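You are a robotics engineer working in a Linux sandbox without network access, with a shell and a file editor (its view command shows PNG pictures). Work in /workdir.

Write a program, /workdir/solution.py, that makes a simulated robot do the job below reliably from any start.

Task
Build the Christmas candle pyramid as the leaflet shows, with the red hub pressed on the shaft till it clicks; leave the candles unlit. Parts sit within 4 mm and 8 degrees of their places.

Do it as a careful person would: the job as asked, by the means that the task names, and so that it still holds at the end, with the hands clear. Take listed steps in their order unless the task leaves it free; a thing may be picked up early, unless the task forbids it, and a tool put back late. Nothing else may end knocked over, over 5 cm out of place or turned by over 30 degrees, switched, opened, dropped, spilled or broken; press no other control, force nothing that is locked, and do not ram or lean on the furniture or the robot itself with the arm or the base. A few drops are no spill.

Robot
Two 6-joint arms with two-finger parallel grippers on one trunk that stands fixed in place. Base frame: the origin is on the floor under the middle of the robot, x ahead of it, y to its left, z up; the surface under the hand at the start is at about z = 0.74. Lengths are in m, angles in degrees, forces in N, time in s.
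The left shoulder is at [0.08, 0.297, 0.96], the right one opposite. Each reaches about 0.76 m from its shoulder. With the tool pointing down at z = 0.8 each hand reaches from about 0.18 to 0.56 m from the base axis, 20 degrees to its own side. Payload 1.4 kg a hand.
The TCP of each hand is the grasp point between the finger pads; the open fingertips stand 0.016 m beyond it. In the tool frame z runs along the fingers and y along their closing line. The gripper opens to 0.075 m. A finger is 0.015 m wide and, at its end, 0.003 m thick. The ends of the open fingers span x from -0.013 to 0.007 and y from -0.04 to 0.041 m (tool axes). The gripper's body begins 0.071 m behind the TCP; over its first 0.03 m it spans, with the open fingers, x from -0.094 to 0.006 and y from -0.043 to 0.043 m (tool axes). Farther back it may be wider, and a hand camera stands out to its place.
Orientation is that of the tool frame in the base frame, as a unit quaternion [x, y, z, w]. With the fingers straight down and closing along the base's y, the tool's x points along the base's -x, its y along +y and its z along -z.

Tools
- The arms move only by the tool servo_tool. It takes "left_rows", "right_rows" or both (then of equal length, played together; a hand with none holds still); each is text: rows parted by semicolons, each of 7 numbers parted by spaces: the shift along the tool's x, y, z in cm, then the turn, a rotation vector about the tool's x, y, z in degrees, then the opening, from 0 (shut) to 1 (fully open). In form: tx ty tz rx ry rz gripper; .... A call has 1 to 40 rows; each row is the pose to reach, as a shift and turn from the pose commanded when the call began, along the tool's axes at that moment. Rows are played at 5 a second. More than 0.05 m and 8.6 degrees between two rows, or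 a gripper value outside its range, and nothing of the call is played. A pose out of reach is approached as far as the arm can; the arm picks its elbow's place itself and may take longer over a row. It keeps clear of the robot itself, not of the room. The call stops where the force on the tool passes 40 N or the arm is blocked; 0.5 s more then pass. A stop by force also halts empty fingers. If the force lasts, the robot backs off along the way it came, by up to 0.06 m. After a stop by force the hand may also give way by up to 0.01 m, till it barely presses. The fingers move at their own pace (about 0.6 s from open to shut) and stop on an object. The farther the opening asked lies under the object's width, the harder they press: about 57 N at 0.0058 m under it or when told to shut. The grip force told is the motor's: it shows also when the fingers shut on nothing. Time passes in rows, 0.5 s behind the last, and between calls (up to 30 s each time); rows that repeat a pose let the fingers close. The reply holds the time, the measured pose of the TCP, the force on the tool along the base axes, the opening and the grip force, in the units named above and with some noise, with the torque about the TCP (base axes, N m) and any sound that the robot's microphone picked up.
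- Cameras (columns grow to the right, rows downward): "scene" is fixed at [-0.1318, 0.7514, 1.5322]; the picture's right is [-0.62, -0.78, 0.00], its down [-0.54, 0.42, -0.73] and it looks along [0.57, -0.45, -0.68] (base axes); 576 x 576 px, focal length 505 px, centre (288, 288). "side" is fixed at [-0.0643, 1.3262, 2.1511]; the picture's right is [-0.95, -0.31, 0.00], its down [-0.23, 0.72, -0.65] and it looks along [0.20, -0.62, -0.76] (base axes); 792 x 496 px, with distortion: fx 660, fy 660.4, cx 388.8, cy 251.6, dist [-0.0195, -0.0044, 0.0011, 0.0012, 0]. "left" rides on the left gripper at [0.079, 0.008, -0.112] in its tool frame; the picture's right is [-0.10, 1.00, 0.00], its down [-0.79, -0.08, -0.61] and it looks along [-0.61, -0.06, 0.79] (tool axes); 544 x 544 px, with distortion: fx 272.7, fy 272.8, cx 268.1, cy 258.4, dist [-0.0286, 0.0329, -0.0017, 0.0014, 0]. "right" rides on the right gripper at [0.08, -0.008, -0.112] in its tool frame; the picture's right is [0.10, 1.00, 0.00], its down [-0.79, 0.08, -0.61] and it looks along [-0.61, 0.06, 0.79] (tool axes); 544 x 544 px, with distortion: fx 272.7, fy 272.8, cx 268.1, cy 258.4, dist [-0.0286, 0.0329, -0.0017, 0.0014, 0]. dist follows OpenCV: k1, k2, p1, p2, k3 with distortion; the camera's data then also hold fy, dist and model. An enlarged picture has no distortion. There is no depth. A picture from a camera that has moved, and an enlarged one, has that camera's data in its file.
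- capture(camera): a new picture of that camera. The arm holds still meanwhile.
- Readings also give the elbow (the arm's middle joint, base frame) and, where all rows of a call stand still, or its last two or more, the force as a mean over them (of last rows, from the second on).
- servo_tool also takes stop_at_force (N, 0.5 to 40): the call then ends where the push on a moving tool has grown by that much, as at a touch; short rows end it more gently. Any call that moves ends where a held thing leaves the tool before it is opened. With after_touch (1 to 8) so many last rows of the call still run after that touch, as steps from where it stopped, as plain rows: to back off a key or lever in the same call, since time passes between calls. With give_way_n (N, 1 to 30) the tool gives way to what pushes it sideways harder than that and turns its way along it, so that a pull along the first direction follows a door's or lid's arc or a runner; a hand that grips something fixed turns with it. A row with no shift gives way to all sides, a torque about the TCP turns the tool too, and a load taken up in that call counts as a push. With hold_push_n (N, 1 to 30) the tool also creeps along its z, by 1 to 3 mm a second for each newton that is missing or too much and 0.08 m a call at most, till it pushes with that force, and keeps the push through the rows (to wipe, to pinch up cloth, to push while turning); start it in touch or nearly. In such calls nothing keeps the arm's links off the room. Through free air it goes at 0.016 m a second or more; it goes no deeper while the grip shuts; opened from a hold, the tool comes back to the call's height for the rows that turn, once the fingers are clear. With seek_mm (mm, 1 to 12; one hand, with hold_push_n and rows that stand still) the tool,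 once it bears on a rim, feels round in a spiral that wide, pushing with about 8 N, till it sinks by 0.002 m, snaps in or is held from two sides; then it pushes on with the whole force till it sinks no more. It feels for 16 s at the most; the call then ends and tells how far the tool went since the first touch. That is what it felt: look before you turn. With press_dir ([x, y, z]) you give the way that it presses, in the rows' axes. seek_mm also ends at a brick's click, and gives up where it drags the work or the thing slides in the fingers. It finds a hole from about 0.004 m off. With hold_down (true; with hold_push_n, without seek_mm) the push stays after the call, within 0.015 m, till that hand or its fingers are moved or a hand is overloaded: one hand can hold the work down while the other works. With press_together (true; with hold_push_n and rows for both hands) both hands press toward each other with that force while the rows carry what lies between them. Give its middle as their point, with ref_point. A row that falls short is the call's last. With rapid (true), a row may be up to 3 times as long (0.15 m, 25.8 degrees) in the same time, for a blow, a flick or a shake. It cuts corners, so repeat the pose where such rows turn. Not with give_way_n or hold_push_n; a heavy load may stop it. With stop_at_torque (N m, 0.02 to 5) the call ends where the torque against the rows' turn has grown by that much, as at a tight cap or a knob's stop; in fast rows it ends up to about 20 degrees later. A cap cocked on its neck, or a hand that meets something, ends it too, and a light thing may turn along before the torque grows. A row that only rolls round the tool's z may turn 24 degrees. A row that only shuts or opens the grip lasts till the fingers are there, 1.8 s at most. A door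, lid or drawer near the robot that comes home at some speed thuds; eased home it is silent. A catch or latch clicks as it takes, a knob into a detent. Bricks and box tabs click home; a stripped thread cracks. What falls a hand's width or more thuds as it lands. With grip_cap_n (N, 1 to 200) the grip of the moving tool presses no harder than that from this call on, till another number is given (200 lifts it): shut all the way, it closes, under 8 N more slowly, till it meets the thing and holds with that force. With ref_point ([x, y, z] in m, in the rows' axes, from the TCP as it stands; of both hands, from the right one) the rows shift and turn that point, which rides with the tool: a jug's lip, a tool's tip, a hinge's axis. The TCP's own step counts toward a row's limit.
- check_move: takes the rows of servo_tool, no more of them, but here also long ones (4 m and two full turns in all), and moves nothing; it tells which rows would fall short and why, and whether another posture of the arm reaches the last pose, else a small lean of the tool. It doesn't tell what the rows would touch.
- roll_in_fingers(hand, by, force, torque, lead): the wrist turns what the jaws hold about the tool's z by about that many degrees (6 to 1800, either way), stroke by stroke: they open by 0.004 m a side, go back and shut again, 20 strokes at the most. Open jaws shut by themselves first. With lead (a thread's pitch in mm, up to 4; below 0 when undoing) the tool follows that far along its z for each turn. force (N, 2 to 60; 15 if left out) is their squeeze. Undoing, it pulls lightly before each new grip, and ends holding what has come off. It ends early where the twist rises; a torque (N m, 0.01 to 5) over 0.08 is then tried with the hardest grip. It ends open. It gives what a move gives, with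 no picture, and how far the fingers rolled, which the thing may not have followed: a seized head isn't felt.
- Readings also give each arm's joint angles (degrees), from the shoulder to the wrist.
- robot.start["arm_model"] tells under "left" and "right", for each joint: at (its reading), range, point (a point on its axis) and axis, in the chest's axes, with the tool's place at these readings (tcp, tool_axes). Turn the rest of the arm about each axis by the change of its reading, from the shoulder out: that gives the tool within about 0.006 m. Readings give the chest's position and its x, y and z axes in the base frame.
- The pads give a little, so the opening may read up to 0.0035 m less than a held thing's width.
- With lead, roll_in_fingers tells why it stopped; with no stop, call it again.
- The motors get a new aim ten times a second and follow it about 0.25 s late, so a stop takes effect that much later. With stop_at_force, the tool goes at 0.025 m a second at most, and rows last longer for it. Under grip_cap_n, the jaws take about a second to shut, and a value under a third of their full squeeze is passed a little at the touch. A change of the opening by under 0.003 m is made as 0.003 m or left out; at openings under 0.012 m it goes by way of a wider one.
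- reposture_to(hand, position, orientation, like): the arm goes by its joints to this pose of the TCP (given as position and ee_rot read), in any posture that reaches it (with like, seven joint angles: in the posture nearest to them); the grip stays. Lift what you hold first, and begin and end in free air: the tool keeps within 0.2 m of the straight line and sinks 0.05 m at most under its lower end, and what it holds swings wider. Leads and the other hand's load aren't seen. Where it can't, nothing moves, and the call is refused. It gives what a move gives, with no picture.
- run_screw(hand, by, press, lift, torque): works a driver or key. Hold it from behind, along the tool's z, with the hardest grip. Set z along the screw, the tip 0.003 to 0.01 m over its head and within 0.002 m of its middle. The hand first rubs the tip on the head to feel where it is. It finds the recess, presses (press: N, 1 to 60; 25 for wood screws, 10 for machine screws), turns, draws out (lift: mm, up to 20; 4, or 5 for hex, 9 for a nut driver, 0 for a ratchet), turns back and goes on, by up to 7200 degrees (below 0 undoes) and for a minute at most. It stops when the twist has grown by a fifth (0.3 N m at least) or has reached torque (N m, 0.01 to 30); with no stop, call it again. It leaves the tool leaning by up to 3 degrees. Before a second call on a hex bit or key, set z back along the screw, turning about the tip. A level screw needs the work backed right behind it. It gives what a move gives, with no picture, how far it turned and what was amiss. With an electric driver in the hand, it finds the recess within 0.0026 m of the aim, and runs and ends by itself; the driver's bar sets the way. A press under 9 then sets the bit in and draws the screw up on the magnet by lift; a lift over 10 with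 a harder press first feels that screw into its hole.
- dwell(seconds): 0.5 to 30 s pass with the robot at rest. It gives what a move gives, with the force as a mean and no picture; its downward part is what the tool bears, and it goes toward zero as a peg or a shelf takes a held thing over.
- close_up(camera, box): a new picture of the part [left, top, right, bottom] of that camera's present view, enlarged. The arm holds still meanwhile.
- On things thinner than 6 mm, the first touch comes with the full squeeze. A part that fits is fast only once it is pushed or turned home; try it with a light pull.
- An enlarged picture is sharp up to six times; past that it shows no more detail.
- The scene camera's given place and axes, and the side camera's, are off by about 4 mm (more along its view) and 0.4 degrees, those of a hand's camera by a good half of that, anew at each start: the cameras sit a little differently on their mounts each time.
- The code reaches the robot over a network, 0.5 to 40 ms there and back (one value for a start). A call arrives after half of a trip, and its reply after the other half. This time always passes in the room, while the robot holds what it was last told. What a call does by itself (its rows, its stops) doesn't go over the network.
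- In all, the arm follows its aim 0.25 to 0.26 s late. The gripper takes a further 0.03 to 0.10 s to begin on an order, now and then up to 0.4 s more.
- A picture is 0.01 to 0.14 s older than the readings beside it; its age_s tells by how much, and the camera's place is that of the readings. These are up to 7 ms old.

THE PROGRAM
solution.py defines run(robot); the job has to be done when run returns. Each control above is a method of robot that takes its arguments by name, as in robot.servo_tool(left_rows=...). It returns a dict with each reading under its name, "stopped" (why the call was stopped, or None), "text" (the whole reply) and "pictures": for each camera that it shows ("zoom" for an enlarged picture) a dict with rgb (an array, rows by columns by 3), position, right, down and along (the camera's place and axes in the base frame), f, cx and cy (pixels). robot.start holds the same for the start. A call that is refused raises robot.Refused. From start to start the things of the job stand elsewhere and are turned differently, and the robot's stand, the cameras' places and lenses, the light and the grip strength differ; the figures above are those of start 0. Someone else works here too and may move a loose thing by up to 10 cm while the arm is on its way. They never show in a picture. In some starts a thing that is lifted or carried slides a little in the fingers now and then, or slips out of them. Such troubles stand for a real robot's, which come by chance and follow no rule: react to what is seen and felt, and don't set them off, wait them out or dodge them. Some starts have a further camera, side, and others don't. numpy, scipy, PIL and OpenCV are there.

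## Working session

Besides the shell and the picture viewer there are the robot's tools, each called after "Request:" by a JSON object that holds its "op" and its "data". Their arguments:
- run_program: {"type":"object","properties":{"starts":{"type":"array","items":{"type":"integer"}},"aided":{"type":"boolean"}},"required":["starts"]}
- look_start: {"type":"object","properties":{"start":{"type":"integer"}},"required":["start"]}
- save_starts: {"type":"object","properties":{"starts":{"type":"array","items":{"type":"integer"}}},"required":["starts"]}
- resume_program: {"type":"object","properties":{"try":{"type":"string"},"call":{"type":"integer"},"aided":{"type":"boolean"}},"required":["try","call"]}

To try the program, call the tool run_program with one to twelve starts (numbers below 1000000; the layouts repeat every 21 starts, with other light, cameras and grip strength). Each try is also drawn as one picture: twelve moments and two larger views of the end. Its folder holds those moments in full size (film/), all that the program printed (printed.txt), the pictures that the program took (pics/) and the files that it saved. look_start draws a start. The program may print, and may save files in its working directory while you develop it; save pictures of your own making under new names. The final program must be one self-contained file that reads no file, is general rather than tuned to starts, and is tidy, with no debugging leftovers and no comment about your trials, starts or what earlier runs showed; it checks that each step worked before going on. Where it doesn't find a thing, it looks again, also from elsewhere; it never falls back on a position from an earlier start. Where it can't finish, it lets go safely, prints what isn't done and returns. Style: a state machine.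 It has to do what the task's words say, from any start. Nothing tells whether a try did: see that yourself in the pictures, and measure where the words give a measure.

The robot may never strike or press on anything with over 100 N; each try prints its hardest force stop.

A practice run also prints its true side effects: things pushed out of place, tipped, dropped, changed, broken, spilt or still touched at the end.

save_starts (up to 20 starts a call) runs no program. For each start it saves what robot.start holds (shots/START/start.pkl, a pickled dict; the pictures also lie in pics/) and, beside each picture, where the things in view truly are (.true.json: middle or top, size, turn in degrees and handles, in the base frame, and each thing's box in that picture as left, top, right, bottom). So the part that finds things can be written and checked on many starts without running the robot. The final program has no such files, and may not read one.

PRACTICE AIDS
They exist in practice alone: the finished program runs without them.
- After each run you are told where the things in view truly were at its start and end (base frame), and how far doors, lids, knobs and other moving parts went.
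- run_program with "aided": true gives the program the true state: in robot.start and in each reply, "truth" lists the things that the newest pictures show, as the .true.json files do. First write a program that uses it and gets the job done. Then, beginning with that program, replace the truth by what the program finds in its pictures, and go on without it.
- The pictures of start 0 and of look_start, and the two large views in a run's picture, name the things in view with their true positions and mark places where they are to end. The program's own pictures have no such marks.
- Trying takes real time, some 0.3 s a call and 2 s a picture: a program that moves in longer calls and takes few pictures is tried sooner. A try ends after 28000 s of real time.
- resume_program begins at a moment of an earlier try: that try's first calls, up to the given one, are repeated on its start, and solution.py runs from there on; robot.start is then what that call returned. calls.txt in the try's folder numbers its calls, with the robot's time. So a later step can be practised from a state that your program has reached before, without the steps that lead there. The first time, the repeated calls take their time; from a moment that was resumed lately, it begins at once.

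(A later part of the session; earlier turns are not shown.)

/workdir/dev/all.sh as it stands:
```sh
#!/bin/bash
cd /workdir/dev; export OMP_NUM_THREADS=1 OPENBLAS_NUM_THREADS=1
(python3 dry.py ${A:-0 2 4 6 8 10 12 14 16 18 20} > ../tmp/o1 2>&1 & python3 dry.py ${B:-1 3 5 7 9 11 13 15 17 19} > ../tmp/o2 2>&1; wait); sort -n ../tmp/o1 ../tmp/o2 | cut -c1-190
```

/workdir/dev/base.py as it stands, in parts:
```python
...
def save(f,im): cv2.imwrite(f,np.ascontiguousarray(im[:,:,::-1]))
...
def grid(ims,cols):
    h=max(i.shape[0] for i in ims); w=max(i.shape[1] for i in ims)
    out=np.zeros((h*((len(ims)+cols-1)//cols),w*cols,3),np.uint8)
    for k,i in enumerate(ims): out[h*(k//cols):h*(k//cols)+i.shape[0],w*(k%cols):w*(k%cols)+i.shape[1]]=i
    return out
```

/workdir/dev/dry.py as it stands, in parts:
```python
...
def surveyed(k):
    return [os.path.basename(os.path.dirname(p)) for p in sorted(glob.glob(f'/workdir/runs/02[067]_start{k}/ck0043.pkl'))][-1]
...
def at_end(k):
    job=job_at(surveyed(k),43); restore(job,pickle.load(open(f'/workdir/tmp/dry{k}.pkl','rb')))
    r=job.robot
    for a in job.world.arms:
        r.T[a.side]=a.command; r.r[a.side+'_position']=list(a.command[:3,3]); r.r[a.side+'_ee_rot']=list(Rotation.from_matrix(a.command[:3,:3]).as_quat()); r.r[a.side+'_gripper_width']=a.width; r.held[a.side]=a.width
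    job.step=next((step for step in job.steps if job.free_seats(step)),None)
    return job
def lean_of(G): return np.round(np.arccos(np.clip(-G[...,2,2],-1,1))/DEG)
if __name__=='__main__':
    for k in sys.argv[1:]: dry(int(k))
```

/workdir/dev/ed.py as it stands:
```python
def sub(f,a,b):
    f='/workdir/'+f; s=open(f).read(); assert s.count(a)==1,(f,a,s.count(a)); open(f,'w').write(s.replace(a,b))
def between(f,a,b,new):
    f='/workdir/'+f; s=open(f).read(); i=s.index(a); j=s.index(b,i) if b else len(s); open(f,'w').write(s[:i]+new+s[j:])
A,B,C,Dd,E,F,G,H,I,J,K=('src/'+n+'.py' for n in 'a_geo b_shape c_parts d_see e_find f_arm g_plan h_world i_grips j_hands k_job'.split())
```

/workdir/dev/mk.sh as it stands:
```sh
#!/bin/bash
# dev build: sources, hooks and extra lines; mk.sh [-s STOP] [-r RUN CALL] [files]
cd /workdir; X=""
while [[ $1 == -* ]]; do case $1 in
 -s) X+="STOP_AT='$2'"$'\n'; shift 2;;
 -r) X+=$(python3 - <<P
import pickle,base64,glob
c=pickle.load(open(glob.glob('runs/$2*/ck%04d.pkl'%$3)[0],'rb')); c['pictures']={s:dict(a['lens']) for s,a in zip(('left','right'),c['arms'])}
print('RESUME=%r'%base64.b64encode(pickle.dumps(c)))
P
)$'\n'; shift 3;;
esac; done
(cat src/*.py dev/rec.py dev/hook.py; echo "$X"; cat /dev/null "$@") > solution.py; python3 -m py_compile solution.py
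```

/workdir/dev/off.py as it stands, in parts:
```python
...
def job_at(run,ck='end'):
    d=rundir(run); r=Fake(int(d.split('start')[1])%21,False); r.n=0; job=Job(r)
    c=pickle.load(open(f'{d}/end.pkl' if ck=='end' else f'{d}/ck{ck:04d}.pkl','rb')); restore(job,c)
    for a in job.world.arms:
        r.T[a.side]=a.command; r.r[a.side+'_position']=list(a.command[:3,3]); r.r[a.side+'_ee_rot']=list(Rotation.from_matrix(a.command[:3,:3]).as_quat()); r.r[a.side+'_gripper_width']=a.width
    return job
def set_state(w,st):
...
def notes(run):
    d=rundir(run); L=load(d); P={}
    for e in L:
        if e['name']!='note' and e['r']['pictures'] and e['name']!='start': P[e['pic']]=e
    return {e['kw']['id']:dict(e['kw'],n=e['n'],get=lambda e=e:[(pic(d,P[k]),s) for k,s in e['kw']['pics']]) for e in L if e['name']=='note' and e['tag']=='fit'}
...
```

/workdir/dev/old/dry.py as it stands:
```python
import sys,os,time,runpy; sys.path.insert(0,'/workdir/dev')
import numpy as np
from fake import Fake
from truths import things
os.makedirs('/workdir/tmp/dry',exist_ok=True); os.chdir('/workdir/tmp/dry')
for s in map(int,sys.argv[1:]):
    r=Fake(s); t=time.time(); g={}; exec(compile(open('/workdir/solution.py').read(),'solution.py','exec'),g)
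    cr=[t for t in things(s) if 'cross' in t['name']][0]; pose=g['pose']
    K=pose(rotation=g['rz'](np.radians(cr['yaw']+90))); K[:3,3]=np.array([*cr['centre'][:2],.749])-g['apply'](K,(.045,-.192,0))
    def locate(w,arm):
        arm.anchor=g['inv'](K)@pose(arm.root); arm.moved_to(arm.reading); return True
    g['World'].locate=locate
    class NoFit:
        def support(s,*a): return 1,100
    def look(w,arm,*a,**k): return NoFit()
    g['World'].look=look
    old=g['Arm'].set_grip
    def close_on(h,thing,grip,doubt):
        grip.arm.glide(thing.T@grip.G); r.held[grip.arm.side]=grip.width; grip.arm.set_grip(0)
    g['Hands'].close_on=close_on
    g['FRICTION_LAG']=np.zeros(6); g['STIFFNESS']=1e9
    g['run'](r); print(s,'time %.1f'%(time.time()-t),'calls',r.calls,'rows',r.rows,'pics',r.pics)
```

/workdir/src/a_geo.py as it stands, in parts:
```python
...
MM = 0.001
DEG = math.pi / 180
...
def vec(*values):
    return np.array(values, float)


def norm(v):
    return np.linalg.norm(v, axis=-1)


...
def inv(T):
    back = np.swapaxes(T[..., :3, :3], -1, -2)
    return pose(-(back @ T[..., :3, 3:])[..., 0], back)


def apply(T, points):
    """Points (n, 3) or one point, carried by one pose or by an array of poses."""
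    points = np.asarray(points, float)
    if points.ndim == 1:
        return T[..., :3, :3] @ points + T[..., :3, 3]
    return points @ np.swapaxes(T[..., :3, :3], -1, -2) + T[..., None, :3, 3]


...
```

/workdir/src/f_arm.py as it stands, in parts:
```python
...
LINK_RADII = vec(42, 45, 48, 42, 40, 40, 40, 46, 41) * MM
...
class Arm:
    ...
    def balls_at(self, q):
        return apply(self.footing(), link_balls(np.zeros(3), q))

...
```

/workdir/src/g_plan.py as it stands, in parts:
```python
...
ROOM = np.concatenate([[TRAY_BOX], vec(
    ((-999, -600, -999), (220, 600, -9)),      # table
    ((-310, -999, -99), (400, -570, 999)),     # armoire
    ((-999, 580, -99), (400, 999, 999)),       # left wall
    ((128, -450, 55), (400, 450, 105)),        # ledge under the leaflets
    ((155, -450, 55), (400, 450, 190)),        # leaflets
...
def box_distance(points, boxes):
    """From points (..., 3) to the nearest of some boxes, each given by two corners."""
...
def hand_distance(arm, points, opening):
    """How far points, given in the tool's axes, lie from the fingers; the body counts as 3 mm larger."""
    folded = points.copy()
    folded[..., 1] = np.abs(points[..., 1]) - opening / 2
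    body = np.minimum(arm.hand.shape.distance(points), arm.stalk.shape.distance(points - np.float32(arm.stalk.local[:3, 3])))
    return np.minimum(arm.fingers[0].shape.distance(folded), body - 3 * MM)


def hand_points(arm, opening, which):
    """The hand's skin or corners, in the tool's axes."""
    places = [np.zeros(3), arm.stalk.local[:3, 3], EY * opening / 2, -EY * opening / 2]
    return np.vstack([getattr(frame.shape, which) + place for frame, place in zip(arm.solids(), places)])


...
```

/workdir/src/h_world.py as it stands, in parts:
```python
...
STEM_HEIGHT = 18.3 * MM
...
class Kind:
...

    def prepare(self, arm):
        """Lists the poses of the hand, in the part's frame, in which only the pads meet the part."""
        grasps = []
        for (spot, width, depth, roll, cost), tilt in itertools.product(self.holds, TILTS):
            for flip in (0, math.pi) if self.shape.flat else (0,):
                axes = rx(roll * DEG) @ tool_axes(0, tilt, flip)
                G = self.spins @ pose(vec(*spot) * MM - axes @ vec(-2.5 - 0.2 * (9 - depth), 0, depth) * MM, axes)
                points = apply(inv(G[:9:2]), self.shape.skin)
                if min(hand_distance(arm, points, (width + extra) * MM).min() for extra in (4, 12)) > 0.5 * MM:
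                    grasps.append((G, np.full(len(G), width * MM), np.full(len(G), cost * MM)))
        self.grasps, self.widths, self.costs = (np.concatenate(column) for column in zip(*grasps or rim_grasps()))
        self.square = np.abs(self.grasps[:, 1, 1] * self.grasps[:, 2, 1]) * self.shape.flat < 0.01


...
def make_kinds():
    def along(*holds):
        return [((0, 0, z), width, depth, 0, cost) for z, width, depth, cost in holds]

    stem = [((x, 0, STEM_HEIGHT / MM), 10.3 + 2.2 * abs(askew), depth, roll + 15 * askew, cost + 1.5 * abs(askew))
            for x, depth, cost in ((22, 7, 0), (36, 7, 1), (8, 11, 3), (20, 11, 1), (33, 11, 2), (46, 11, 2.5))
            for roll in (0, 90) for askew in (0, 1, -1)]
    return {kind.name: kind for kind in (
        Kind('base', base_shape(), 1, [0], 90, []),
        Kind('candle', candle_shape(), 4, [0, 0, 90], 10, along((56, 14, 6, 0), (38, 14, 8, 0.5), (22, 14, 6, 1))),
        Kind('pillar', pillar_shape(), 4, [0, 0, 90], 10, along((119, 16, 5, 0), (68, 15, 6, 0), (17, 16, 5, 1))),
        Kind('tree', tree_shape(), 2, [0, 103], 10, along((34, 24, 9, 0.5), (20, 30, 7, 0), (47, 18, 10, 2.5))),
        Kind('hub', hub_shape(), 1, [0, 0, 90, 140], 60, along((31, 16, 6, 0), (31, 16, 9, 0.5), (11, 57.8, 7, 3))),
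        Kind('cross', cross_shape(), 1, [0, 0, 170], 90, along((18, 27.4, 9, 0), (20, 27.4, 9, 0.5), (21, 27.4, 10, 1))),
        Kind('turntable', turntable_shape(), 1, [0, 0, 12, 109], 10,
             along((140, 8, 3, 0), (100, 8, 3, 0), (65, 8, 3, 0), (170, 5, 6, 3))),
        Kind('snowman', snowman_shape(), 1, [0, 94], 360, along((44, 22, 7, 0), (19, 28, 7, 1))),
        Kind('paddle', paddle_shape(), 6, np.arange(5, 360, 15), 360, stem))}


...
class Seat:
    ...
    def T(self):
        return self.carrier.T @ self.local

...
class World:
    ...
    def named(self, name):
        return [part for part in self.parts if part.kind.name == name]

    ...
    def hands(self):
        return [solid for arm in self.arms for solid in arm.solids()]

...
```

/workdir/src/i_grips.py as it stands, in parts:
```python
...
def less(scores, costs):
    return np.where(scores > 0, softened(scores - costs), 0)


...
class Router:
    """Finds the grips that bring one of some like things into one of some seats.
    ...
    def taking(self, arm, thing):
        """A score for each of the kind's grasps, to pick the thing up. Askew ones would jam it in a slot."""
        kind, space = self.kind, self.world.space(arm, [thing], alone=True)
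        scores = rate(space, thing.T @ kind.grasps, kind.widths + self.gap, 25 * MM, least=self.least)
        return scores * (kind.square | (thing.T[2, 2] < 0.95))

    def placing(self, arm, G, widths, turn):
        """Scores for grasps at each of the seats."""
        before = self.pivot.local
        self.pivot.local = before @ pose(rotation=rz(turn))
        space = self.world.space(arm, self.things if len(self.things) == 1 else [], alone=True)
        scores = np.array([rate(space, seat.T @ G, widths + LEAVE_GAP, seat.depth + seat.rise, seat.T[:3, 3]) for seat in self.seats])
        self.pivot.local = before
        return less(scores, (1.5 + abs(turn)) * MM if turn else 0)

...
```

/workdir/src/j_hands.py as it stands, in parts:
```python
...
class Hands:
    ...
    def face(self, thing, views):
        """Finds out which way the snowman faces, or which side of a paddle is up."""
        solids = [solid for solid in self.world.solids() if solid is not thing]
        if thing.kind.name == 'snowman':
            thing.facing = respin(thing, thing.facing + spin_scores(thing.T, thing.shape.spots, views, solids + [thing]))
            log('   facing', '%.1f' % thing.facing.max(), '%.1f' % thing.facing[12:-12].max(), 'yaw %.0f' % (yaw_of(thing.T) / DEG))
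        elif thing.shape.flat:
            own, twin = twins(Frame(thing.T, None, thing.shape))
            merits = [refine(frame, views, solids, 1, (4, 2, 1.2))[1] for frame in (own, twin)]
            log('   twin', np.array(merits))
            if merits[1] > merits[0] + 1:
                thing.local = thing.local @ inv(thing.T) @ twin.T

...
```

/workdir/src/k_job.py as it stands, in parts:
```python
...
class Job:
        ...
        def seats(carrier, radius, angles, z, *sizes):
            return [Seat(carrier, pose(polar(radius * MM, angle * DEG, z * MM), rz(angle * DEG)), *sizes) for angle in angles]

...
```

```bash
cd /workdir/dev && export OMP_NUM_THREADS=1 OPENBLAS_NUM_THREADS=1 && cat > top.py <<'P'
from dry import *
def top(w,low=(-.28,.05),high=(.15,.45),s=1500,hands=False):
    H_,W_=int((high[0]-low[0])*s),int((high[1]-low[1])*s); im=np.full((H_,W_,3),255,np.uint8)
    P=[];C=[]
    for t in [w.tray]+w.things+(w.hands() if hands else []):
        p=apply(t.T,t.shape.skin); k=np.clip((p[:,2:]+.01)/.05,0,1)
        c=vec(220,220,220)*(1-k*.8) if t is w.tray else vec(0,0,200)+0*k if t not in w.things else vec(255,200,0)*(1-k)+vec(200,0,0)*k
        P.append(p);C.append(c)
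    P,C=np.vstack(P),np.vstack(C)
    for i in np.argsort(P[:,2]): cv2.circle(im,(int((high[1]-P[i,1])*s),int((high[0]-P[i,0])*s)),3,tuple(map(int,C[i])),-1)
    return im
if __name__=='__main__':
    ims=[]
    for k in sys.argv[1:]:
        w=(job_at(surveyed(int(k[1:])),43) if k[0]=='s' else at_end(int(k))).world; im=top(w,s=900); cv2.putText(im,k,(5,20),0,.7,(0,0,0),2); ims.append(im)
    save('../tmp/a.png',grid(ims,4))
P
rm -f ../tmp/a.png; python3 top.py $(for k in $(seq 0 20); do echo s$k; done | head -12) && python3 why.py 6 8 | cut -c1-220; cat ../tmp/o3
```

```text
L 6 paddle [112.89 311.78   0.06] x [-0.91  0.41 -0.03] z [0.03 0.14 0.99]
  left 91
     [ 7.69 17.    8.8 ] z [ 0.7  -0.22 -0.68] x [-0.59  0.36 -0.72] w 12 [ 9.48  0.71 20.96] {}
     [ 5.01 17.   17.  ] z [ 0.7  -0.22 -0.68] x [-0.59  0.36 -0.72] w 12 [21.48  0.71 20.96] {}
     [ 3.99 15.56 17.  ] z [ 0.7  -0.22 -0.68] x [-0.59  0.36 -0.72] w 12 [21.22 -0.16 17.69] {'tray': 3.5, 'room0': 4.0, 'room8': 4.8}
     [ 0.12 11.16 17.  ] z [ 0.7  -0.22 -0.68] x [-0.59  0.36 -0.72] w 12 [34.48  0.71 20.96] {'room8': 0.1}
  right 0
L 8 paddle [137.86 375.94  -8.79] x [-1.    0.02  0.02] z [ 0.01 -0.56  0.83]
  left 59
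     [-1.31 14.41 15.56] z [ 0.7   0.22 -0.68] x [-0.72  0.24 -0.66] w 12 [35.22  0.16 17.69] {'tray': -0.4, 'room0': -1.3, 'room1': -0.4}
     [-1.89 10.06  4.38] z [ 0.7   0.38 -0.6 ] x [-0.71  0.41 -0.57] w 10 [34.48  0.   21.06] {'tray': -1.9, 'room0': -1.9, 'room1': 0.4}
     [-3.64 17.   17.  ] z [ 0.7   0.22 -0.68] x [-0.72  0.24 -0.66] w 12 [34.48 -0.71 20.96] {'tray': -0.5, 'room0': -3.6, 'room1': 2.8}
     [-4.93 12.09 -3.47] z [ 0.7   0.38 -0.6 ] x [-0.71  0.41 -0.57] w 10 [21.48  0.   21.06] {'tray': -1.4, 'room0': -1.8, 'room1': 0.1, 'room4': -4.1}
  right 0
```

View /workdir/tmp/a.png

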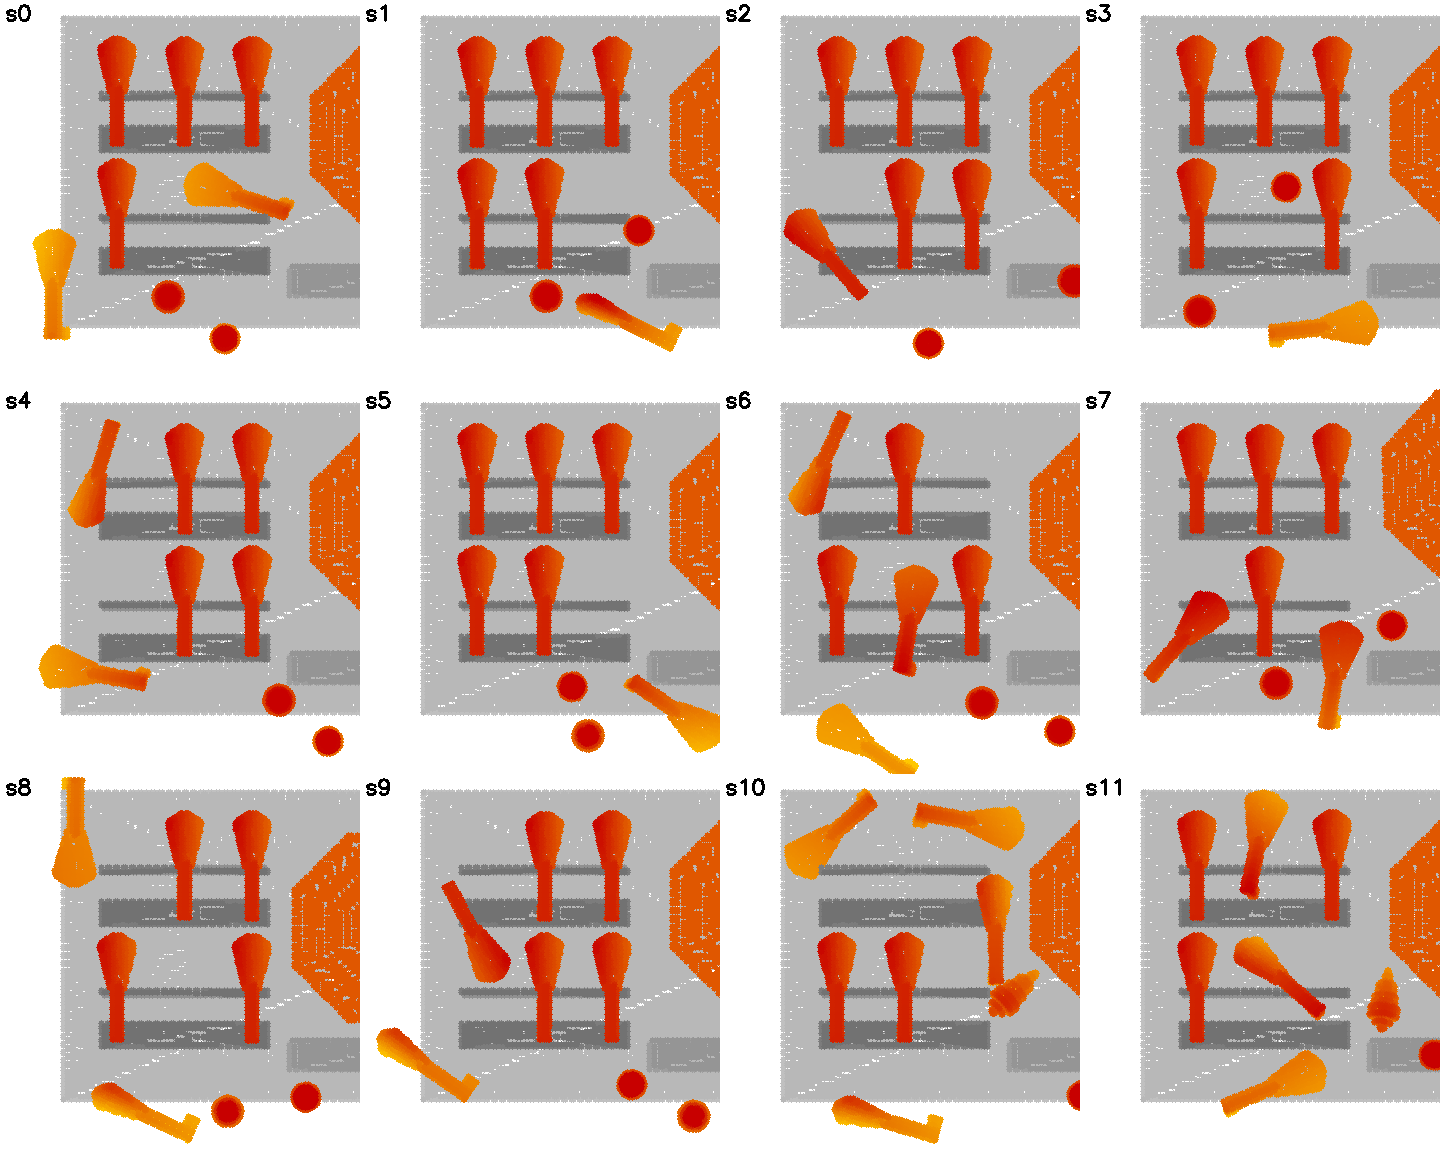

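```bash
cd /workdir/dev && export OMP_NUM_THREADS=1 OPENBLAS_NUM_THREADS=1 && rm -f ../tmp/a.png; python3 top.py $(for k in $(seq 12 20); do echo s$k; done); cat ../tmp/o3; awk '/^== /{c=$4} c>=1320 && c<=1470' ../runs/033_start13/dev.txt | grep -E "^==|^!!|route|grasp|width|found" | cut -c1-170 | head -70
```

```text
14 kit 579 158 seated 19 over 0 steer 8 calls 466 pics 611 52s paddle !! NoWay('no grip brings the paddle to its place') plan < dry
== verify call 1325 cpu 160
== choose call 1325 cpu 160
== plan call 1325 cpu 160
   route paddle 6.6 [('left', 75, array([46., -5., 20.]))] turn 0 5.9s
== take call 1325 cpu 162
   grasp miss [0.38 0.86 0.2 ] [-2.98 -1.24  1.29]
   width 10.200000000000001 12.454502723353606
== plan call 1337 cpu 163
   route paddle 6.9 [] turn 0 0.0s
== put call 1337 cpu 163
== verify call 1363 cpu 165
== choose call 1363 cpu 165
== plan call 1363 cpu 165
   route paddle 5.4 [('left', 55, array([35., -1., 19.]))] turn 90 60.4s
== steer call 1363 cpu 187
   grasp miss [-2.11  1.33  1.19] [-10.31   3.55  -1.98]
   width 9.0 10.3
== choose call 1377 cpu 189
== plan call 1377 cpu 189
   route paddle 6.5 [('left', 55, array([35., -1., 19.]))] turn 0 4.7s
== take call 1377 cpu 191
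   grasp miss [0.4  0.7  0.69] [-10.24  -0.35   0.24]
   width 13.6 13.8
== plan call 1388 cpu 191
   route paddle 11.7 [] turn 0 0.0s
== put call 1388 cpu 191
== verify call 1421 cpu 194
== choose call 1421 cpu 194
== plan call 1421 cpu 194
   route paddle 4.7 [('left', 76, array([35., -4., 19.]))] turn 0 1.8s
== take call 1421 cpu 194
   grasp miss [ 0.03 -0.56 -1.08] [-0.27  1.13  4.39]
   width 10.4 12.454502723353606
== plan call 1433 cpu 195
   route paddle 9.2 [] turn 0 0.0s
== put call 1433 cpu 195
!! trouble NoWay('out of reach') 
== recover call 1453 cpu 197
== survey call 1454 cpu 197
```

View /workdir/tmp/a.png

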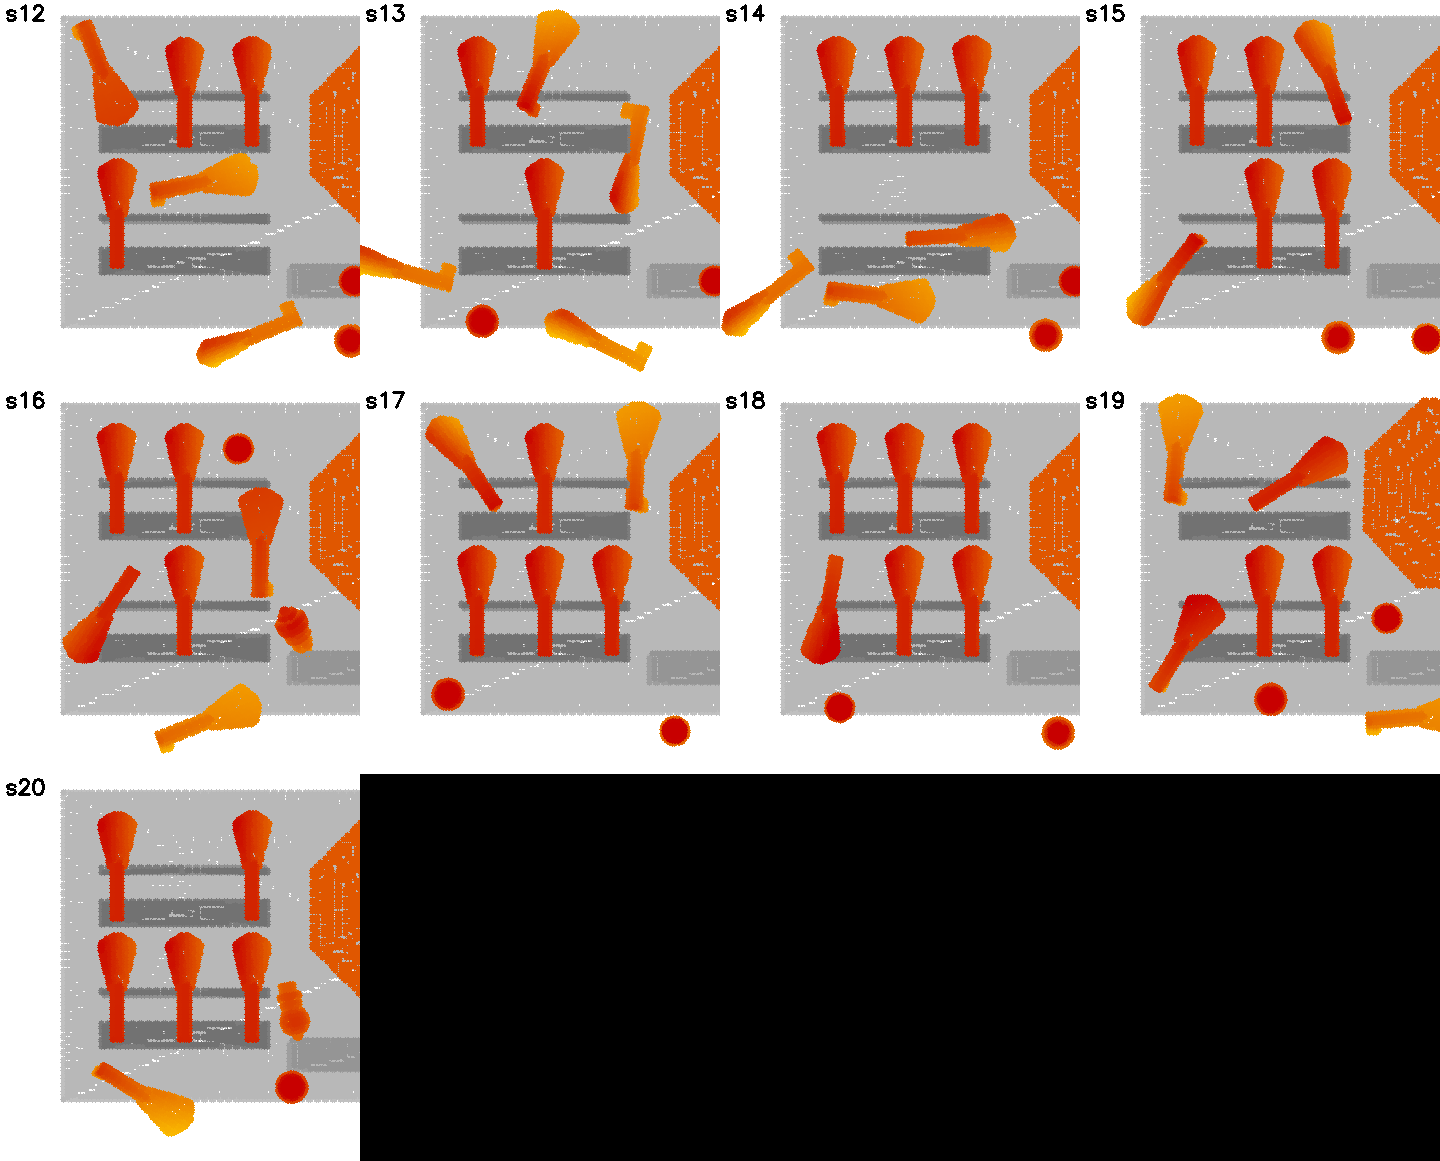

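```bash
cd /workdir/dev && awk '/^== /{c=$4} c>=1454' ../runs/033_start13/dev.txt | grep -E "^==|^!!|route|grasp|width|found|confirm paddle" | cut -c1-170 | head -90; cat ../tmp/o3
```

```text
== survey call 1454 cpu 197
   confirm paddle 0.91/471 [ 0.24 -0.12 -0.62  0.33  0.1  -0.06]
   confirm paddle 0.83/186 [ 0.22 -0.49  0.1  -0.96 -1.11  0.62]
   confirm paddle 0.92/299 [-0.07  0.05 -2.26  1.4  -0.58 -0.61]
   confirm paddle 0.83/187 [-0.82 -0.66 -0.9  -2.06  2.12 -0.04]
   confirm paddle 0.91/74 [ 2.43 -2.72 -2.74  0.09 -1.47  3.03]
   confirm paddle 0.85/212 [-0.07  0.78 -1.04  1.25  3.52  0.85]
== choose call 1492 cpu 205
== plan call 1492 cpu 205
   route paddle 1.1 [('left', 90, array([36., -4., 18.])), ('right', 42, array([ 5.,  0., 23.])), ('left', 64, array([37.,  0., 19.]))] turn 0 35.2s
== take call 1492 cpu 217
   grasp near [-0.58 -1.51 10.15] [-18.71   5.15  24.16]
!! trouble Stopped('stopped in row 2 (left hand): the force on the tool passed its limit at 40 N (the readings are from after the stop); the commanded pose is now the mea
== recover call 1501 cpu 217
== survey call 1507 cpu 217
   confirm paddle 0.93/484 [-0.83  1.19  0.16  1.77  0.52  0.35]
   confirm paddle 0.90/40 [-0.66  1.29 -2.32  0.94 -0.86 -1.52]
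   confirm paddle 0.87/234 [-0.25  0.13 -0.3   0.21  0.64 -0.54]
   confirm paddle 0.89/216 [-0.21  0.72 -0.03  0.58  0.06  0.11]
   confirm paddle 0.81/30 [-0.64 -0.83  1.24 -0.57  1.03  0.69]
   confirm paddle 0.86/72 [ 0.52  0.   -0.06 -0.54  0.15 -0.41]
!! trouble NoWay('not in sight: tree') 
== recover call 1544 cpu 252
== survey call 1545 cpu 252
   confirm paddle 0.87/446 [ 0.06 -0.18 -0.07 -1.03 -0.3  -0.08]
   confirm paddle 0.72/94 [-2.58  2.51  2.47 -1.78  1.15 -2.76]
   confirm paddle 0.72/174 [-0.28 -0.12 -0.18  0.13  0.28 -0.56]
   confirm paddle 0.90/259 [-0.12 -0.65  0.2   0.08 -0.05 -0.34]
   confirm paddle 0.81/64 [-0.65 -0.42  0.44  0.26  0.31  0.32]
   confirm paddle 0.81/151 [-0.3   0.25  0.25  0.11  0.25 -0.65]
== choose call 1583 cpu 256
== plan call 1583 cpu 256
   route paddle 1.1 [('left', 90, array([36., -4., 18.])), ('right', 36, array([ 6.,  0., 23.])), ('left', 69, array([37.,  0., 19.]))] turn 0 22.0s
== take call 1583 cpu 269
   grasp near [ 2.2  -1.77 10.31] [-13.15   4.62  25.79]
   grasp near [ 0.72 -0.77  7.07] [-22.16   7.22  30.82]
   grasp near [ 1.07 -0.74  6.49] [-18.18   5.22  33.75]
   grasp near [ 3.41 -1.61  8.01] [-17.48   5.39  34.96]
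   grasp near [ 2.11 -1.71 10.94] [-12.16   3.43  18.1 ]
   grasp near [ 1.97 -1.71 11.1 ] [-11.74   3.5   15.61]
   grasp near [ 2.   -1.69 10.97] [-13.53   2.2   17.5 ]
   grasp near [ 2.04 -1.67 10.79] [-9.1   2.87 19.43]
   grasp near [ 1.96 -1.67 10.93] [-6.9   2.44 17.04]
   grasp near [ 1.94 -1.66 10.95] [-6.51  2.22 16.85]
   width 0.0 10.30000000002545
!! trouble Lost('the paddle is not where it was') 
== recover call 1620 cpu 271
== survey call 1622 cpu 271
   confirm paddle 0.90/357 [-1.52  1.03  0.28  0.8   0.15  0.3 ]
   confirm paddle 0.00/0 [ 0.  0.  0.  0. -0. -0.]
   confirm paddle 0.91/92 [ 1.52 -0.2   0.25 -0.72 -0.01  0.56]
   confirm paddle 0.84/273 [ 0.69  0.17 -0.02 -0.49 -0.25  0.58]
   confirm paddle 0.72/18 [ 1.15  1.48  0.86  2.07 -0.65 -1.02]
   confirm paddle 0.95/108 [-1.47 -0.49  0.6   0.34  0.1   1.65]
== choose call 1659 cpu 275
== plan call 1659 cpu 275
   route paddle 1.2 [('left', 90, array([36., -4., 18.])), ('right', 36, array([ 6.,  0., 23.])), ('left', 64, array([37., -2., 21.]))] turn 0 46.1s
== take call 1659 cpu 288
   grasp near [ 0.22 -3.39 11.03] [ 2.07 -0.61  0.32]
   grasp near [ 0.83 -3.4  10.81] [-7.39  1.03  4.85]
   grasp near [ 0.86 -3.4  10.72] [-4.69  3.41 10.45]
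   grasp near [ 0.8  -3.42 10.79] [-5.25  2.54 12.25]
   grasp near [ 0.74 -3.44 10.93] [-6.28  2.1  11.75]
   grasp near [ 0.63 -3.4  11.14] [-9.96  2.5  11.82]
   grasp near [ 0.64 -3.39 11.06] [-11.29   3.98  12.81]
   grasp near [ 0.61 -3.42 11.17] [-9.21  1.87 14.23]
   grasp near [ 0.62 -3.44 11.18] [-9.5   2.08 14.13]
   grasp near [ 0.6  -3.44 11.21] [-9.04  1.36 14.63]
   width 0.0 10.30000000002545
!! trouble Lost('the paddle is not where it was') 
== recover call 1696 cpu 290
== survey call 1698 cpu 290
   confirm paddle 0.87/377 [-1.06  1.23  0.44  0.93  0.13  0.3 ]
   confirm paddle 0.87/70 [-0.76  1.1   1.02  0.21  0.17  0.26]
   confirm paddle 0.79/188 [-1.76  0.06 -0.04  0.3   0.79 -1.16]
   confirm paddle 0.84/322 [-0.85  0.35  0.1   1.51  0.91 -0.91]
   confirm paddle 0.78/126 [-3.55 -3.83  3.15  1.8   0.34  2.81]
   confirm paddle 0.77/222 [ 1.31  0.25 -0.61 -0.   -1.18 -0.87]
== choose call 1735 cpu 294
== plan call 1735 cpu 294
   route paddle 5.7 [('left', 48, array([17.,  0., 22.]))] turn 0 2.6s
== take call 1735 cpu 296
   grasp miss [ 1.72 -6.62  5.96] [-6.47  2.26 -1.16]
   grasp near [ 0.62 -4.74  1.73] [ 6.27 -2.35  1.65]
   grasp near [-0.58 -3.28  2.02] [ 6.91 -1.68  1.06]
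   grasp near [-0.69 -2.11  1.94] [ 5.21 -1.59  1.44]
   grasp miss [ 0.04 -2.82  3.63] [-3.55  1.   -0.63]
   grasp miss [-1.49 -1.79  1.69] [ 5.2  -1.78  1.84]
   width 9.0 10.3
== plan call 1762 cpu 297
14 kit 579 158 seated 19 over 0 steer 8 calls 466 pics 611 52s paddle !! NoWay('no grip brings the paddle to its place') plan < dry
```

```bash
cd /workdir/dev && export OMP_NUM_THREADS=1 OPENBLAS_NUM_THREADS=1 && awk '/^== /{c=$4} c==1583' ../runs/033_start13/dev.txt | grep -E "look" | head -5; cat lm.py; cat > t1.py <<'P'
from why import *
job=job_at('033_start13',1583); w=job.world; N=notes('033_start13')
for i,n in N.items():
    if 1586<n['n']<1600:
        set_state(w,n['after']); a=w.arms[0]
        print(i,n['n'],a.hand.T[:3,3]*1000,'z',a.hand.T[:3,2],'x',a.hand.T[:3,0],'w %.0f'%(a.width*1000),a.q/DEG)
        out={}
        for t in [w.tray]+w.things:
            d=hand_distance(a,apply(inv(a.hand.T),apply(t.T,t.shape.skin)),a.width).min()
            b=(norm(a.balls_at(a.q)[:,None]-apply(t.T,t.shape.skin))-LINK_RADII[:,None]).min()
            if min(d,b)<.019: print('    ',getattr(getattr(t,'kind',0),'name','tray'),t.T[:3,3]*1000,'%.1f %.1f'%(d*1000,b*1000))
        c=apply(a.hand.T,hand_points(a,a.width,'corners')); print('    room',[round(box_distance(c,ROOM[i:i+1]).min()*1000) for i in range(len(ROOM))], 'cam',a.camera.T[:3,3]*1000)
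P
python3 t1.py
```

```text
     look 400 tray 0.95/582 | l  -0.4   0.1   0.6   0.0   0.2   0.0 m4
     look 401 tray 0.93/546 | l   0.9   0.9   2.7   0.0  -0.3   0.1 m18
     look 402 tray 0.21/531 | l   1.5  -0.2   1.8  -0.0  -0.3  -0.0 m17
     look 403 tray 0.19/534 | l   1.2   0.0   1.3   0.0  -0.2  -0.0 m22
     look 404 tray 0.69/542 | l   2.0   0.4   3.0   0.1  -0.5  -0.0 m60
# lm.py SIZE COLS run:look[.view] ... -> tmp/a.png
import sys,cv2,glob,numpy as np
size=int(sys.argv[1]); cols=int(sys.argv[2]); ims=[]
for arg in sys.argv[3:]:
    if ':' in arg: r,a=arg.split(':'); run='/workdir/runs/'+r
    else: a=arg
    if a[0]=='p':
        ims.append(cv2.imread(glob.glob(f'{run}/pics/{int(a[1:]):03d}_*.png')[0])); continue
    k,*w=a.split('.'); im=cv2.imread(f'{run}/look{int(k):03d}.jpg'); n=im.shape[1]//im.shape[0]
    for i in (map(int,w) if w else range(n)):
        t=im[:,i*im.shape[0]:(i+1)*im.shape[0]].copy(); cv2.putText(t,f'{run.split("start")[1]}:{k}.{i}',(4,20),0,.7,(0,255,255),2); ims.append(t)
ims=[cv2.resize(i,(size,size),interpolation=cv2.INTER_AREA) for i in ims]; ims+=[ims[0]*0]*(-len(ims)%cols)
cv2.imwrite('/workdir/tmp/a.png',np.vstack([np.hstack(ims[k:k+cols]) for k in range(0,len(ims),cols)]))
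400 1587 [-36.2  155.04  46.87] z [ 0.58 -0.2  -0.79] x [-0.79  0.07 -0.6 ] w 18 [  0.54  34.84  21.21 -92.42  -9.69  -2.34]
     tray [0. 0. 0.] 15.7 186.4
     base [-1.25  3.07 -0.  ] 17.0 198.9
     candle [83.99  3.74  6.5 ] 17.0 233.5
     candle [-1.38 88.63  4.85] 17.0 154.6
     candle [ -0.96 -81.5    5.68] 17.0 272.2
     candle [-86.11   3.19   6.41] 17.0 205.2
     pillar [-52.96 -49.15   7.53] 17.0 208.8
     pillar [-53.19  55.03   7.41] 17.0 119.8
     pillar [51.43 54.71  7.08] 17.0 145.2
     pillar [ 51.57 -49.45   6.61] 17.0 226.5
     tree [-34.79   9.98  21.96] 17.0 191.5
     tree [22.66 28.66 21.5 ] 17.0 188.0
     hub [  0.57   1.72 171.02] 17.0 125.3
     cross [ -0.65   2.67 132.64] 17.0 115.1
     turntable [-0.75  2.7   5.54] 17.0 152.4
     snowman [ 10.33 -30.47  21.3 ] 17.0 228.3
     paddle [  3.66  20.09 178.78] 17.0 45.2
     paddle [ 28.11 155.18   3.58] 6.8 170.9
     paddle [-16.76  -4.96 178.84] 17.0 148.1
     paddle [ 13.51 -11.07 178.7 ] 17.0 159.0
     paddle [ 18.36   7.73 178.77] 17.0 143.8
     paddle [ -2.17 -16.01 178.24] 17.0 161.6
    room [30, 39, 1000, 1000, 1000, 1000, 1000, 1000, 1000, 1000] cam [-163.72  192.93   87.9 ]
401 1591 [-26.21 152.14  35.67] z [ 0.57 -0.2  -0.79] x [-0.8   0.06 -0.59] w 18 [  0.35  38.36  17.91 -92.08  -9.79  -1.62]
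     tray [0. 0. 0.] 2.4 173.9
     base [-1.25  3.07 -0.  ] 17.0 187.6
     candle [83.99  3.74  6.5 ] 17.0 219.9
     candle [-1.38 88.63  4.85] 17.0 141.6
     candle [ -0.96 -81.5    5.68] 17.0 262.9
     candle [-86.11   3.19   6.41] 17.0 198.7
     pillar [-52.96 -49.15   7.53] 17.0 202.9
     pillar [-53.19  55.03   7.41] 17.0 112.5
     pillar [51.43 54.71  7.08] 17.0 131.8
     pillar [ 51.57 -49.45   6.61] 17.0 216.1
     tree [-34.79   9.98  21.96] 17.0 182.3
     tree [22.66 28.66 21.5 ] 17.0 175.6
     hub [  0.57   1.72 171.02] 17.0 117.5
     cross [ -0.65   2.67 132.64] 17.0 107.9
     turntable [-0.75  2.7   5.54] 17.0 144.8
     snowman [ 10.33 -30.47  21.3 ] 17.0 217.7
     paddle [  3.66  20.09 178.78] 17.0 32.0
     paddle [ 28.23 154.9    3.44] 4.8 161.5
     paddle [-16.76  -4.96 178.84] 17.0 142.3
     paddle [ 13.51 -11.07 178.7 ] 17.0 151.6
     paddle [ 18.36   7.73 178.77] 17.0 135.3
     paddle [ -2.17 -16.01 178.24] 17.0 155.4
    room [19, 28, 1000, 1000, 1000, 1000, 1000, 1000, 1000, 1000] cam [-153.42  189.68   77.95]
402 1594 [-26.07 150.96  32.39] z [ 0.57 -0.2  -0.8 ] x [-0.81  0.06 -0.59] w 18 [  0.09  39.01  17.4  -91.78  -9.4   -1.4 ]
     tray [0. 0. 0.] 1.3 170.6
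     base [-1.25  3.07 -0.  ] 17.0 184.0
     candle [83.99  3.74  6.5 ] 17.0 215.8
     candle [-1.38 88.63  4.85] 17.0 137.5
     candle [ -0.96 -81.5    5.68] 17.0 259.3
     candle [-86.11   3.19   6.41] 17.0 195.6
     pillar [-52.96 -49.15   7.53] 17.0 199.8
     pillar [-53.19  55.03   7.41] 17.0 109.2
     pillar [51.43 54.71  7.08] 17.0 127.8
     pillar [ 51.57 -49.45   6.61] 17.0 212.5
     tree [-34.79   9.98  21.96] 17.0 178.7
     tree [22.66 28.66 21.5 ] 17.0 171.6
     hub [  0.57   1.72 171.02] 17.0 114.3
     cross [ -0.65   2.67 132.64] 17.0 104.6
     turntable [-0.75  2.7   5.54] 17.0 141.6
     snowman [ 10.33 -30.47  21.3 ] 17.0 213.9
     paddle [  3.66  20.09 178.78] 17.0 28.2
     paddle [ 27.87 155.06   3.48] 4.0 158.7
     paddle [-16.76  -4.96 178.84] 17.0 139.5
     paddle [ 13.51 -11.07 178.7 ] 17.0 148.6
     paddle [ 18.36   7.73 178.77] 17.0 132.2
     paddle [ -2.17 -16.01 178.24] 17.0 152.6
    room [16, 25, 1000, 1000, 1000, 1000, 1000, 1000, 1000, 1000] cam [-153.02  188.     75.87]
403 1597 [-25.82 151.02  32.15] z [ 0.57 -0.2  -0.8 ] x [-0.81  0.07 -0.59] w 18 [  0.09  39.12  17.22 -91.6   -9.42  -1.66]
     tray [0. 0. 0.] 1.3 170.4
     base [-1.25  3.07 -0.  ] 17.0 183.7
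     candle [83.99  3.74  6.5 ] 17.0 215.4
     candle [-1.38 88.63  4.85] 17.0 137.2
     candle [ -0.96 -81.5    5.68] 17.0 259.0
     candle [-86.11   3.19   6.41] 17.0 195.5
     pillar [-52.96 -49.15   7.53] 17.0 199.7
     pillar [-53.19  55.03   7.41] 17.0 109.1
     pillar [51.43 54.71  7.08] 17.0 127.4
     pillar [ 51.57 -49.45   6.61] 17.0 212.2
     tree [-34.79   9.98  21.96] 17.0 178.5
     tree [22.66 28.66 21.5 ] 17.0 171.3
     hub [  0.57   1.72 171.02] 17.0 114.1
     cross [ -0.65   2.67 132.64] 17.0 104.5
     turntable [-0.75  2.7   5.54] 17.0 141.4
     snowman [ 10.33 -30.47  21.3 ] 17.0 213.6
     paddle [  3.66  20.09 178.78] 17.0 27.8
     paddle [ 27.51 155.21   3.49] 4.0 158.6
     paddle [-16.76  -4.96 178.84] 17.0 139.3
     paddle [ 13.51 -11.07 178.7 ] 17.0 148.4
     paddle [ 18.36   7.73 178.77] 17.0 131.9
     paddle [ -2.17 -16.01 178.24] 17.0 152.4
    room [16, 25, 1000, 1000, 1000, 1000, 1000, 1000, 1000, 1000] cam [-152.59  188.46   75.81]
```

```bash
cd /workdir/dev && export OMP_NUM_THREADS=1 OPENBLAS_NUM_THREADS=1 && cat ../tmp/o3; pkill -f dry.py; python3 - <<'P'
from ed import *
sub(H,"vec(-2.5 - 0.2 * (9 - depth), 0, depth)","vec(1.5 if depth > 10 else 0.2 * depth - 4.3, 0, depth)")
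sub(H,"""            for roll in (0, 90) for askew in (0, 1, -1)]
""","""            for roll in (0, 90) for askew in (0, 1, -1)]
    blade = [((x, 0, STEM_HEIGHT / MM), width, 11, 30.5 + askew, 4) for x, width in ((97, 43.4), (70, 31)) for askew in (0, 10, -10)]
""")
sub(H,"360, stem))}","360, stem + blade))}")
sub(I,"(kind.square | (thing.T[2, 2] < 0.95))","(kind.square | (thing.T[2, 2] < 0.97) | (thing.T[2, 3] < 4 * MM))")
sub(I,'''        """Scores for grasps at each of the seats."""''','''        """Scores for grasps at each of the seats. A paddle that is held by its blade can't be pushed in."""''')
sub(I,"""        return less(scores, (1.5 + abs(turn)) * MM if turn else 0)""","""        return less(scores * ~self.kind.by_blade(widths), (1.5 + abs(turn)) * MM if turn else 0)""")
sub(H,"""    def prepare(self, arm):""","""    def by_blade(self, width):
        return self.shape.flat & np.greater(width, 18 * MM)

    def prepare(self, arm):""")
sub(J,"        if thing.shape.flat:\n            askew","        if thing.shape.flat and not thing.kind.by_blade(arm.width):\n            askew")
P
cat > t1.py <<'P'
from why import *
for L in map(int,sys.argv[1:]):
    job=job_at(surveyed(L),43); w=job.world; k=w.kinds['paddle']
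    for t in w.things:
        if t.kind.name not in('paddle','base') : t.known=False
    for t in w.named('paddle'):
        if t.T[2,2]>.99 and t.T[2,3]>.004: continue
        o=[]
        for tight in(False,True):
            R=Router(w,[t],job.steps[-1].seats,job.turntable,tight); s=np.max([R.taking(a,t) for a in w.arms],0); b=k.by_blade(k.widths)
            o.append('stem %.1f (%d) blade %.1f (%d)'%(s[~b].max()*1e3,(s[~b]>.003).sum(),s[b].max()*1e3,(s[b]>.003).sum()))
            if s[~b].max()>.008: break
        print(L,np.round(t.T[:3,3]*1000),'roll %.0f'%(math.atan2(t.T[2,1],t.T[2,2])/DEG),' | '.join(o),flush=True)
P
(python3 t1.py $(seq 0 2 20) > ../tmp/o1 2>&1 & python3 t1.py $(seq 1 2 20) > ../tmp/o2 2>&1; wait); sort -n ../tmp/o1 ../tmp/o2
```

```text
14 kit 579 158 seated 19 over 0 steer 8 calls 466 pics 611 52s paddle !! NoWay('no grip brings the paddle to its place') plan < dry
16 kit 571 5 seated 16 over 1 steer 5 calls 393 pics 516 45s paddle !! NoWay('no grip brings the paddle to its place') plan < dry
0 [-219.  377.   -6.] roll -51 stem 0.0 (0) blade 5.6 (1) | stem 3.6 (23) blade 5.3 (8)
0 [-76. 132.   3.] roll -33 stem 0.0 (0) blade 0.0 (0) | stem 5.3 (22) blade 6.7 (14)
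1 [-213.  100.   -0.] roll -94 stem 6.8 (4) blade 0.0 (0) | stem 7.5 (15) blade 0.0 (0)
3 [-230.  231.   -7.] roll -36 stem 6.1 (10) blade 6.9 (11) | stem 8.4 (44) blade 6.6 (27)
4 [-167.  291.    4.] roll -34 stem 9.6 (95) blade 0.0 (0)
4 [104. 324.   0.] roll 8 stem 13.0 (19) blade 0.0 (0)
5 [-182.  148.    3.] roll -15 stem 10.2 (105) blade 7.9 (16)
6 [-164.  238.   18.] roll -33 stem 8.9 (14) blade 12.9 (24)
6 [-270.  238.  -17.] roll -34 stem 0.0 (0) blade 5.5 (1) | stem 3.6 (3) blade 7.1 (20)
6 [113. 312.   0.] roll 8 stem 10.4 (4) blade 0.0 (0)
7 [-168.  364.    1.] roll -11 stem 13.0 (119) blade 12.5 (43)
7 [-220.  166.   -6.] roll -28 stem 11.8 (32) blade 12.9 (36)
8 [-233.  236.   -4.] roll -83 stem 8.4 (72) blade 0.0 (0)
8 [138. 376.  -9.] roll -34 stem 0.0 (0) blade 9.0 (2) | stem 0.0 (0) blade 8.6 (8)
9 [-190.  325.    4.] roll -84 stem 0.0 (0) blade 0.0 (0) | stem 5.4 (37) blade 0.0 (0)
10 [ 96. 228.   3.] roll -39 stem 0.0 (0) blade 0.0 (0) | stem 7.4 (40) blade 0.0 (0)
10 [-233.  210.   -3.] roll -83 stem 10.8 (65) blade 0.0 (0)
10 [-76. 146.   2.] roll 9 stem 13.0 (159) blade 0.0 (0)
10 [126. 291.   0.] roll -32 stem 6.6 (2) blade 0.0 (0) | stem 7.7 (14) blade 0.6 (0)
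11 [ 18. 257.  17.] roll -21 stem 12.7 (40) blade 11.6 (5)
11 [-115.  188.   14.] roll 11 stem 11.3 (104) blade 5.5 (4)
11 [-224.  282.   -8.] roll -20 stem 8.1 (41) blade 6.4 (11)
12 [-189.  131.    5.] roll -86 stem 10.1 (61) blade 0.0 (0)
12 [-74. 274.   3.] roll -38 stem 5.6 (1) blade 6.8 (8) | stem 7.6 (35) blade 6.9 (26)
12 [114. 363.   1.] roll -31 stem 7.5 (4) blade 13.0 (9) | stem 9.2 (5) blade 12.2 (15)
13 [ 27. 156.   4.] roll -84 stem 0.0 (0) blade 0.0 (0) | stem 4.1 (4) blade 0.0 (0)
13 [ 28. 256.  17.] roll -39 stem 12.0 (21) blade 8.3 (1)
13 [-147.  351.    4.] roll -85 stem 13.0 (28) blade 0.0 (0)
13 [-235.  133.   -5.] roll -83 stem 8.2 (73) blade 0.0 (0)
14 [-114.  236.   -1.] roll 1 stem 0.0 (0) blade 0.0 (0) | stem 5.4 (64) blade 2.9 (0)
14 [-133.  368.    5.] roll -85 stem 9.6 (34) blade 0.0 (0)
14 [-185.  326.    3.] roll -39 stem 0.0 (0) blade 0.0 (0) | stem 7.1 (50) blade 6.6 (17)
15 [ 18. 158.  12.] roll 5 stem 12.7 (17) blade 0.0 (0)
15 [-120.  317.   14.] roll 15 stem 10.7 (117) blade 0.0 (0)
16 [-250.  264.   -7.] roll -36 stem 10.1 (67) blade 6.2 (3)
16 [-74. 152.   2.] roll -29 stem 13.0 (125) blade 13.0 (25)
17 [ 18. 135.   2.] roll -34 stem 6.4 (1) blade 0.0 (0) | stem 6.3 (13) blade 3.7 (2)
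17 [ 19. 302.  12.] roll 8 stem 7.8 (15) blade 0.0 (0) | stem 9.5 (30) blade 0.0 (0)
18 [-49. 322.   1.] roll 1 stem 13.0 (56) blade 12.7 (22)
19 [ 26. 337.   3.] roll -33 stem 5.5 (5) blade 0.0 (0) | stem 6.6 (15) blade 3.5 (1)
19 [-180.  357.    2.] roll -14 stem 13.0 (182) blade 12.9 (38)
19 [-231.  124.   -7.] roll -36 stem 6.2 (13) blade 6.8 (6) | stem 8.4 (59) blade 6.5 (24)
20 [-183.  339.    2.] roll -14 stem 13.0 (95) blade 7.9 (13)
```

```bash
cd /workdir && dev/mk.sh && A="16 3 8 17 19" B="14 6 18 20 13" dev/all.sh 2>&1 | grep -E "^[0-9]+ kit"
```

```text
3 kit 586 214 seated 20 over 3 steer 7 calls 494 pics 644 60s None 
6 kit 583 161 seated 20 over 2 steer 6 calls 480 pics 632 49s None 
8 kit 556 6 seated 20 over 3 steer 7 calls 494 pics 646 62s None 
13 kit 566 126 seated 20 over 2 steer 7 calls 486 pics 638 56s None 
14 kit 579 158 seated 20 over 0 steer 9 calls 486 pics 638 55s None 
16 kit 571 5 seated 15 over 1 steer 7 calls 388 pics 501 112s paddle !! NoWay('no grip brings the paddle to its place') plan < dry
17 kit 468 67 seated 20 over 1 steer 7 calls 476 pics 630 96s None 
18 kit 558 52 seated 20 over 0 steer 8 calls 473 pics 628 47s None 
19 kit 587 55 seated 20 over 2 steer 11 calls 518 pics 666 125s None 
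20 kit 571 155 seated 20 over 1 steer 9 calls 491 pics 642 53s None 
```

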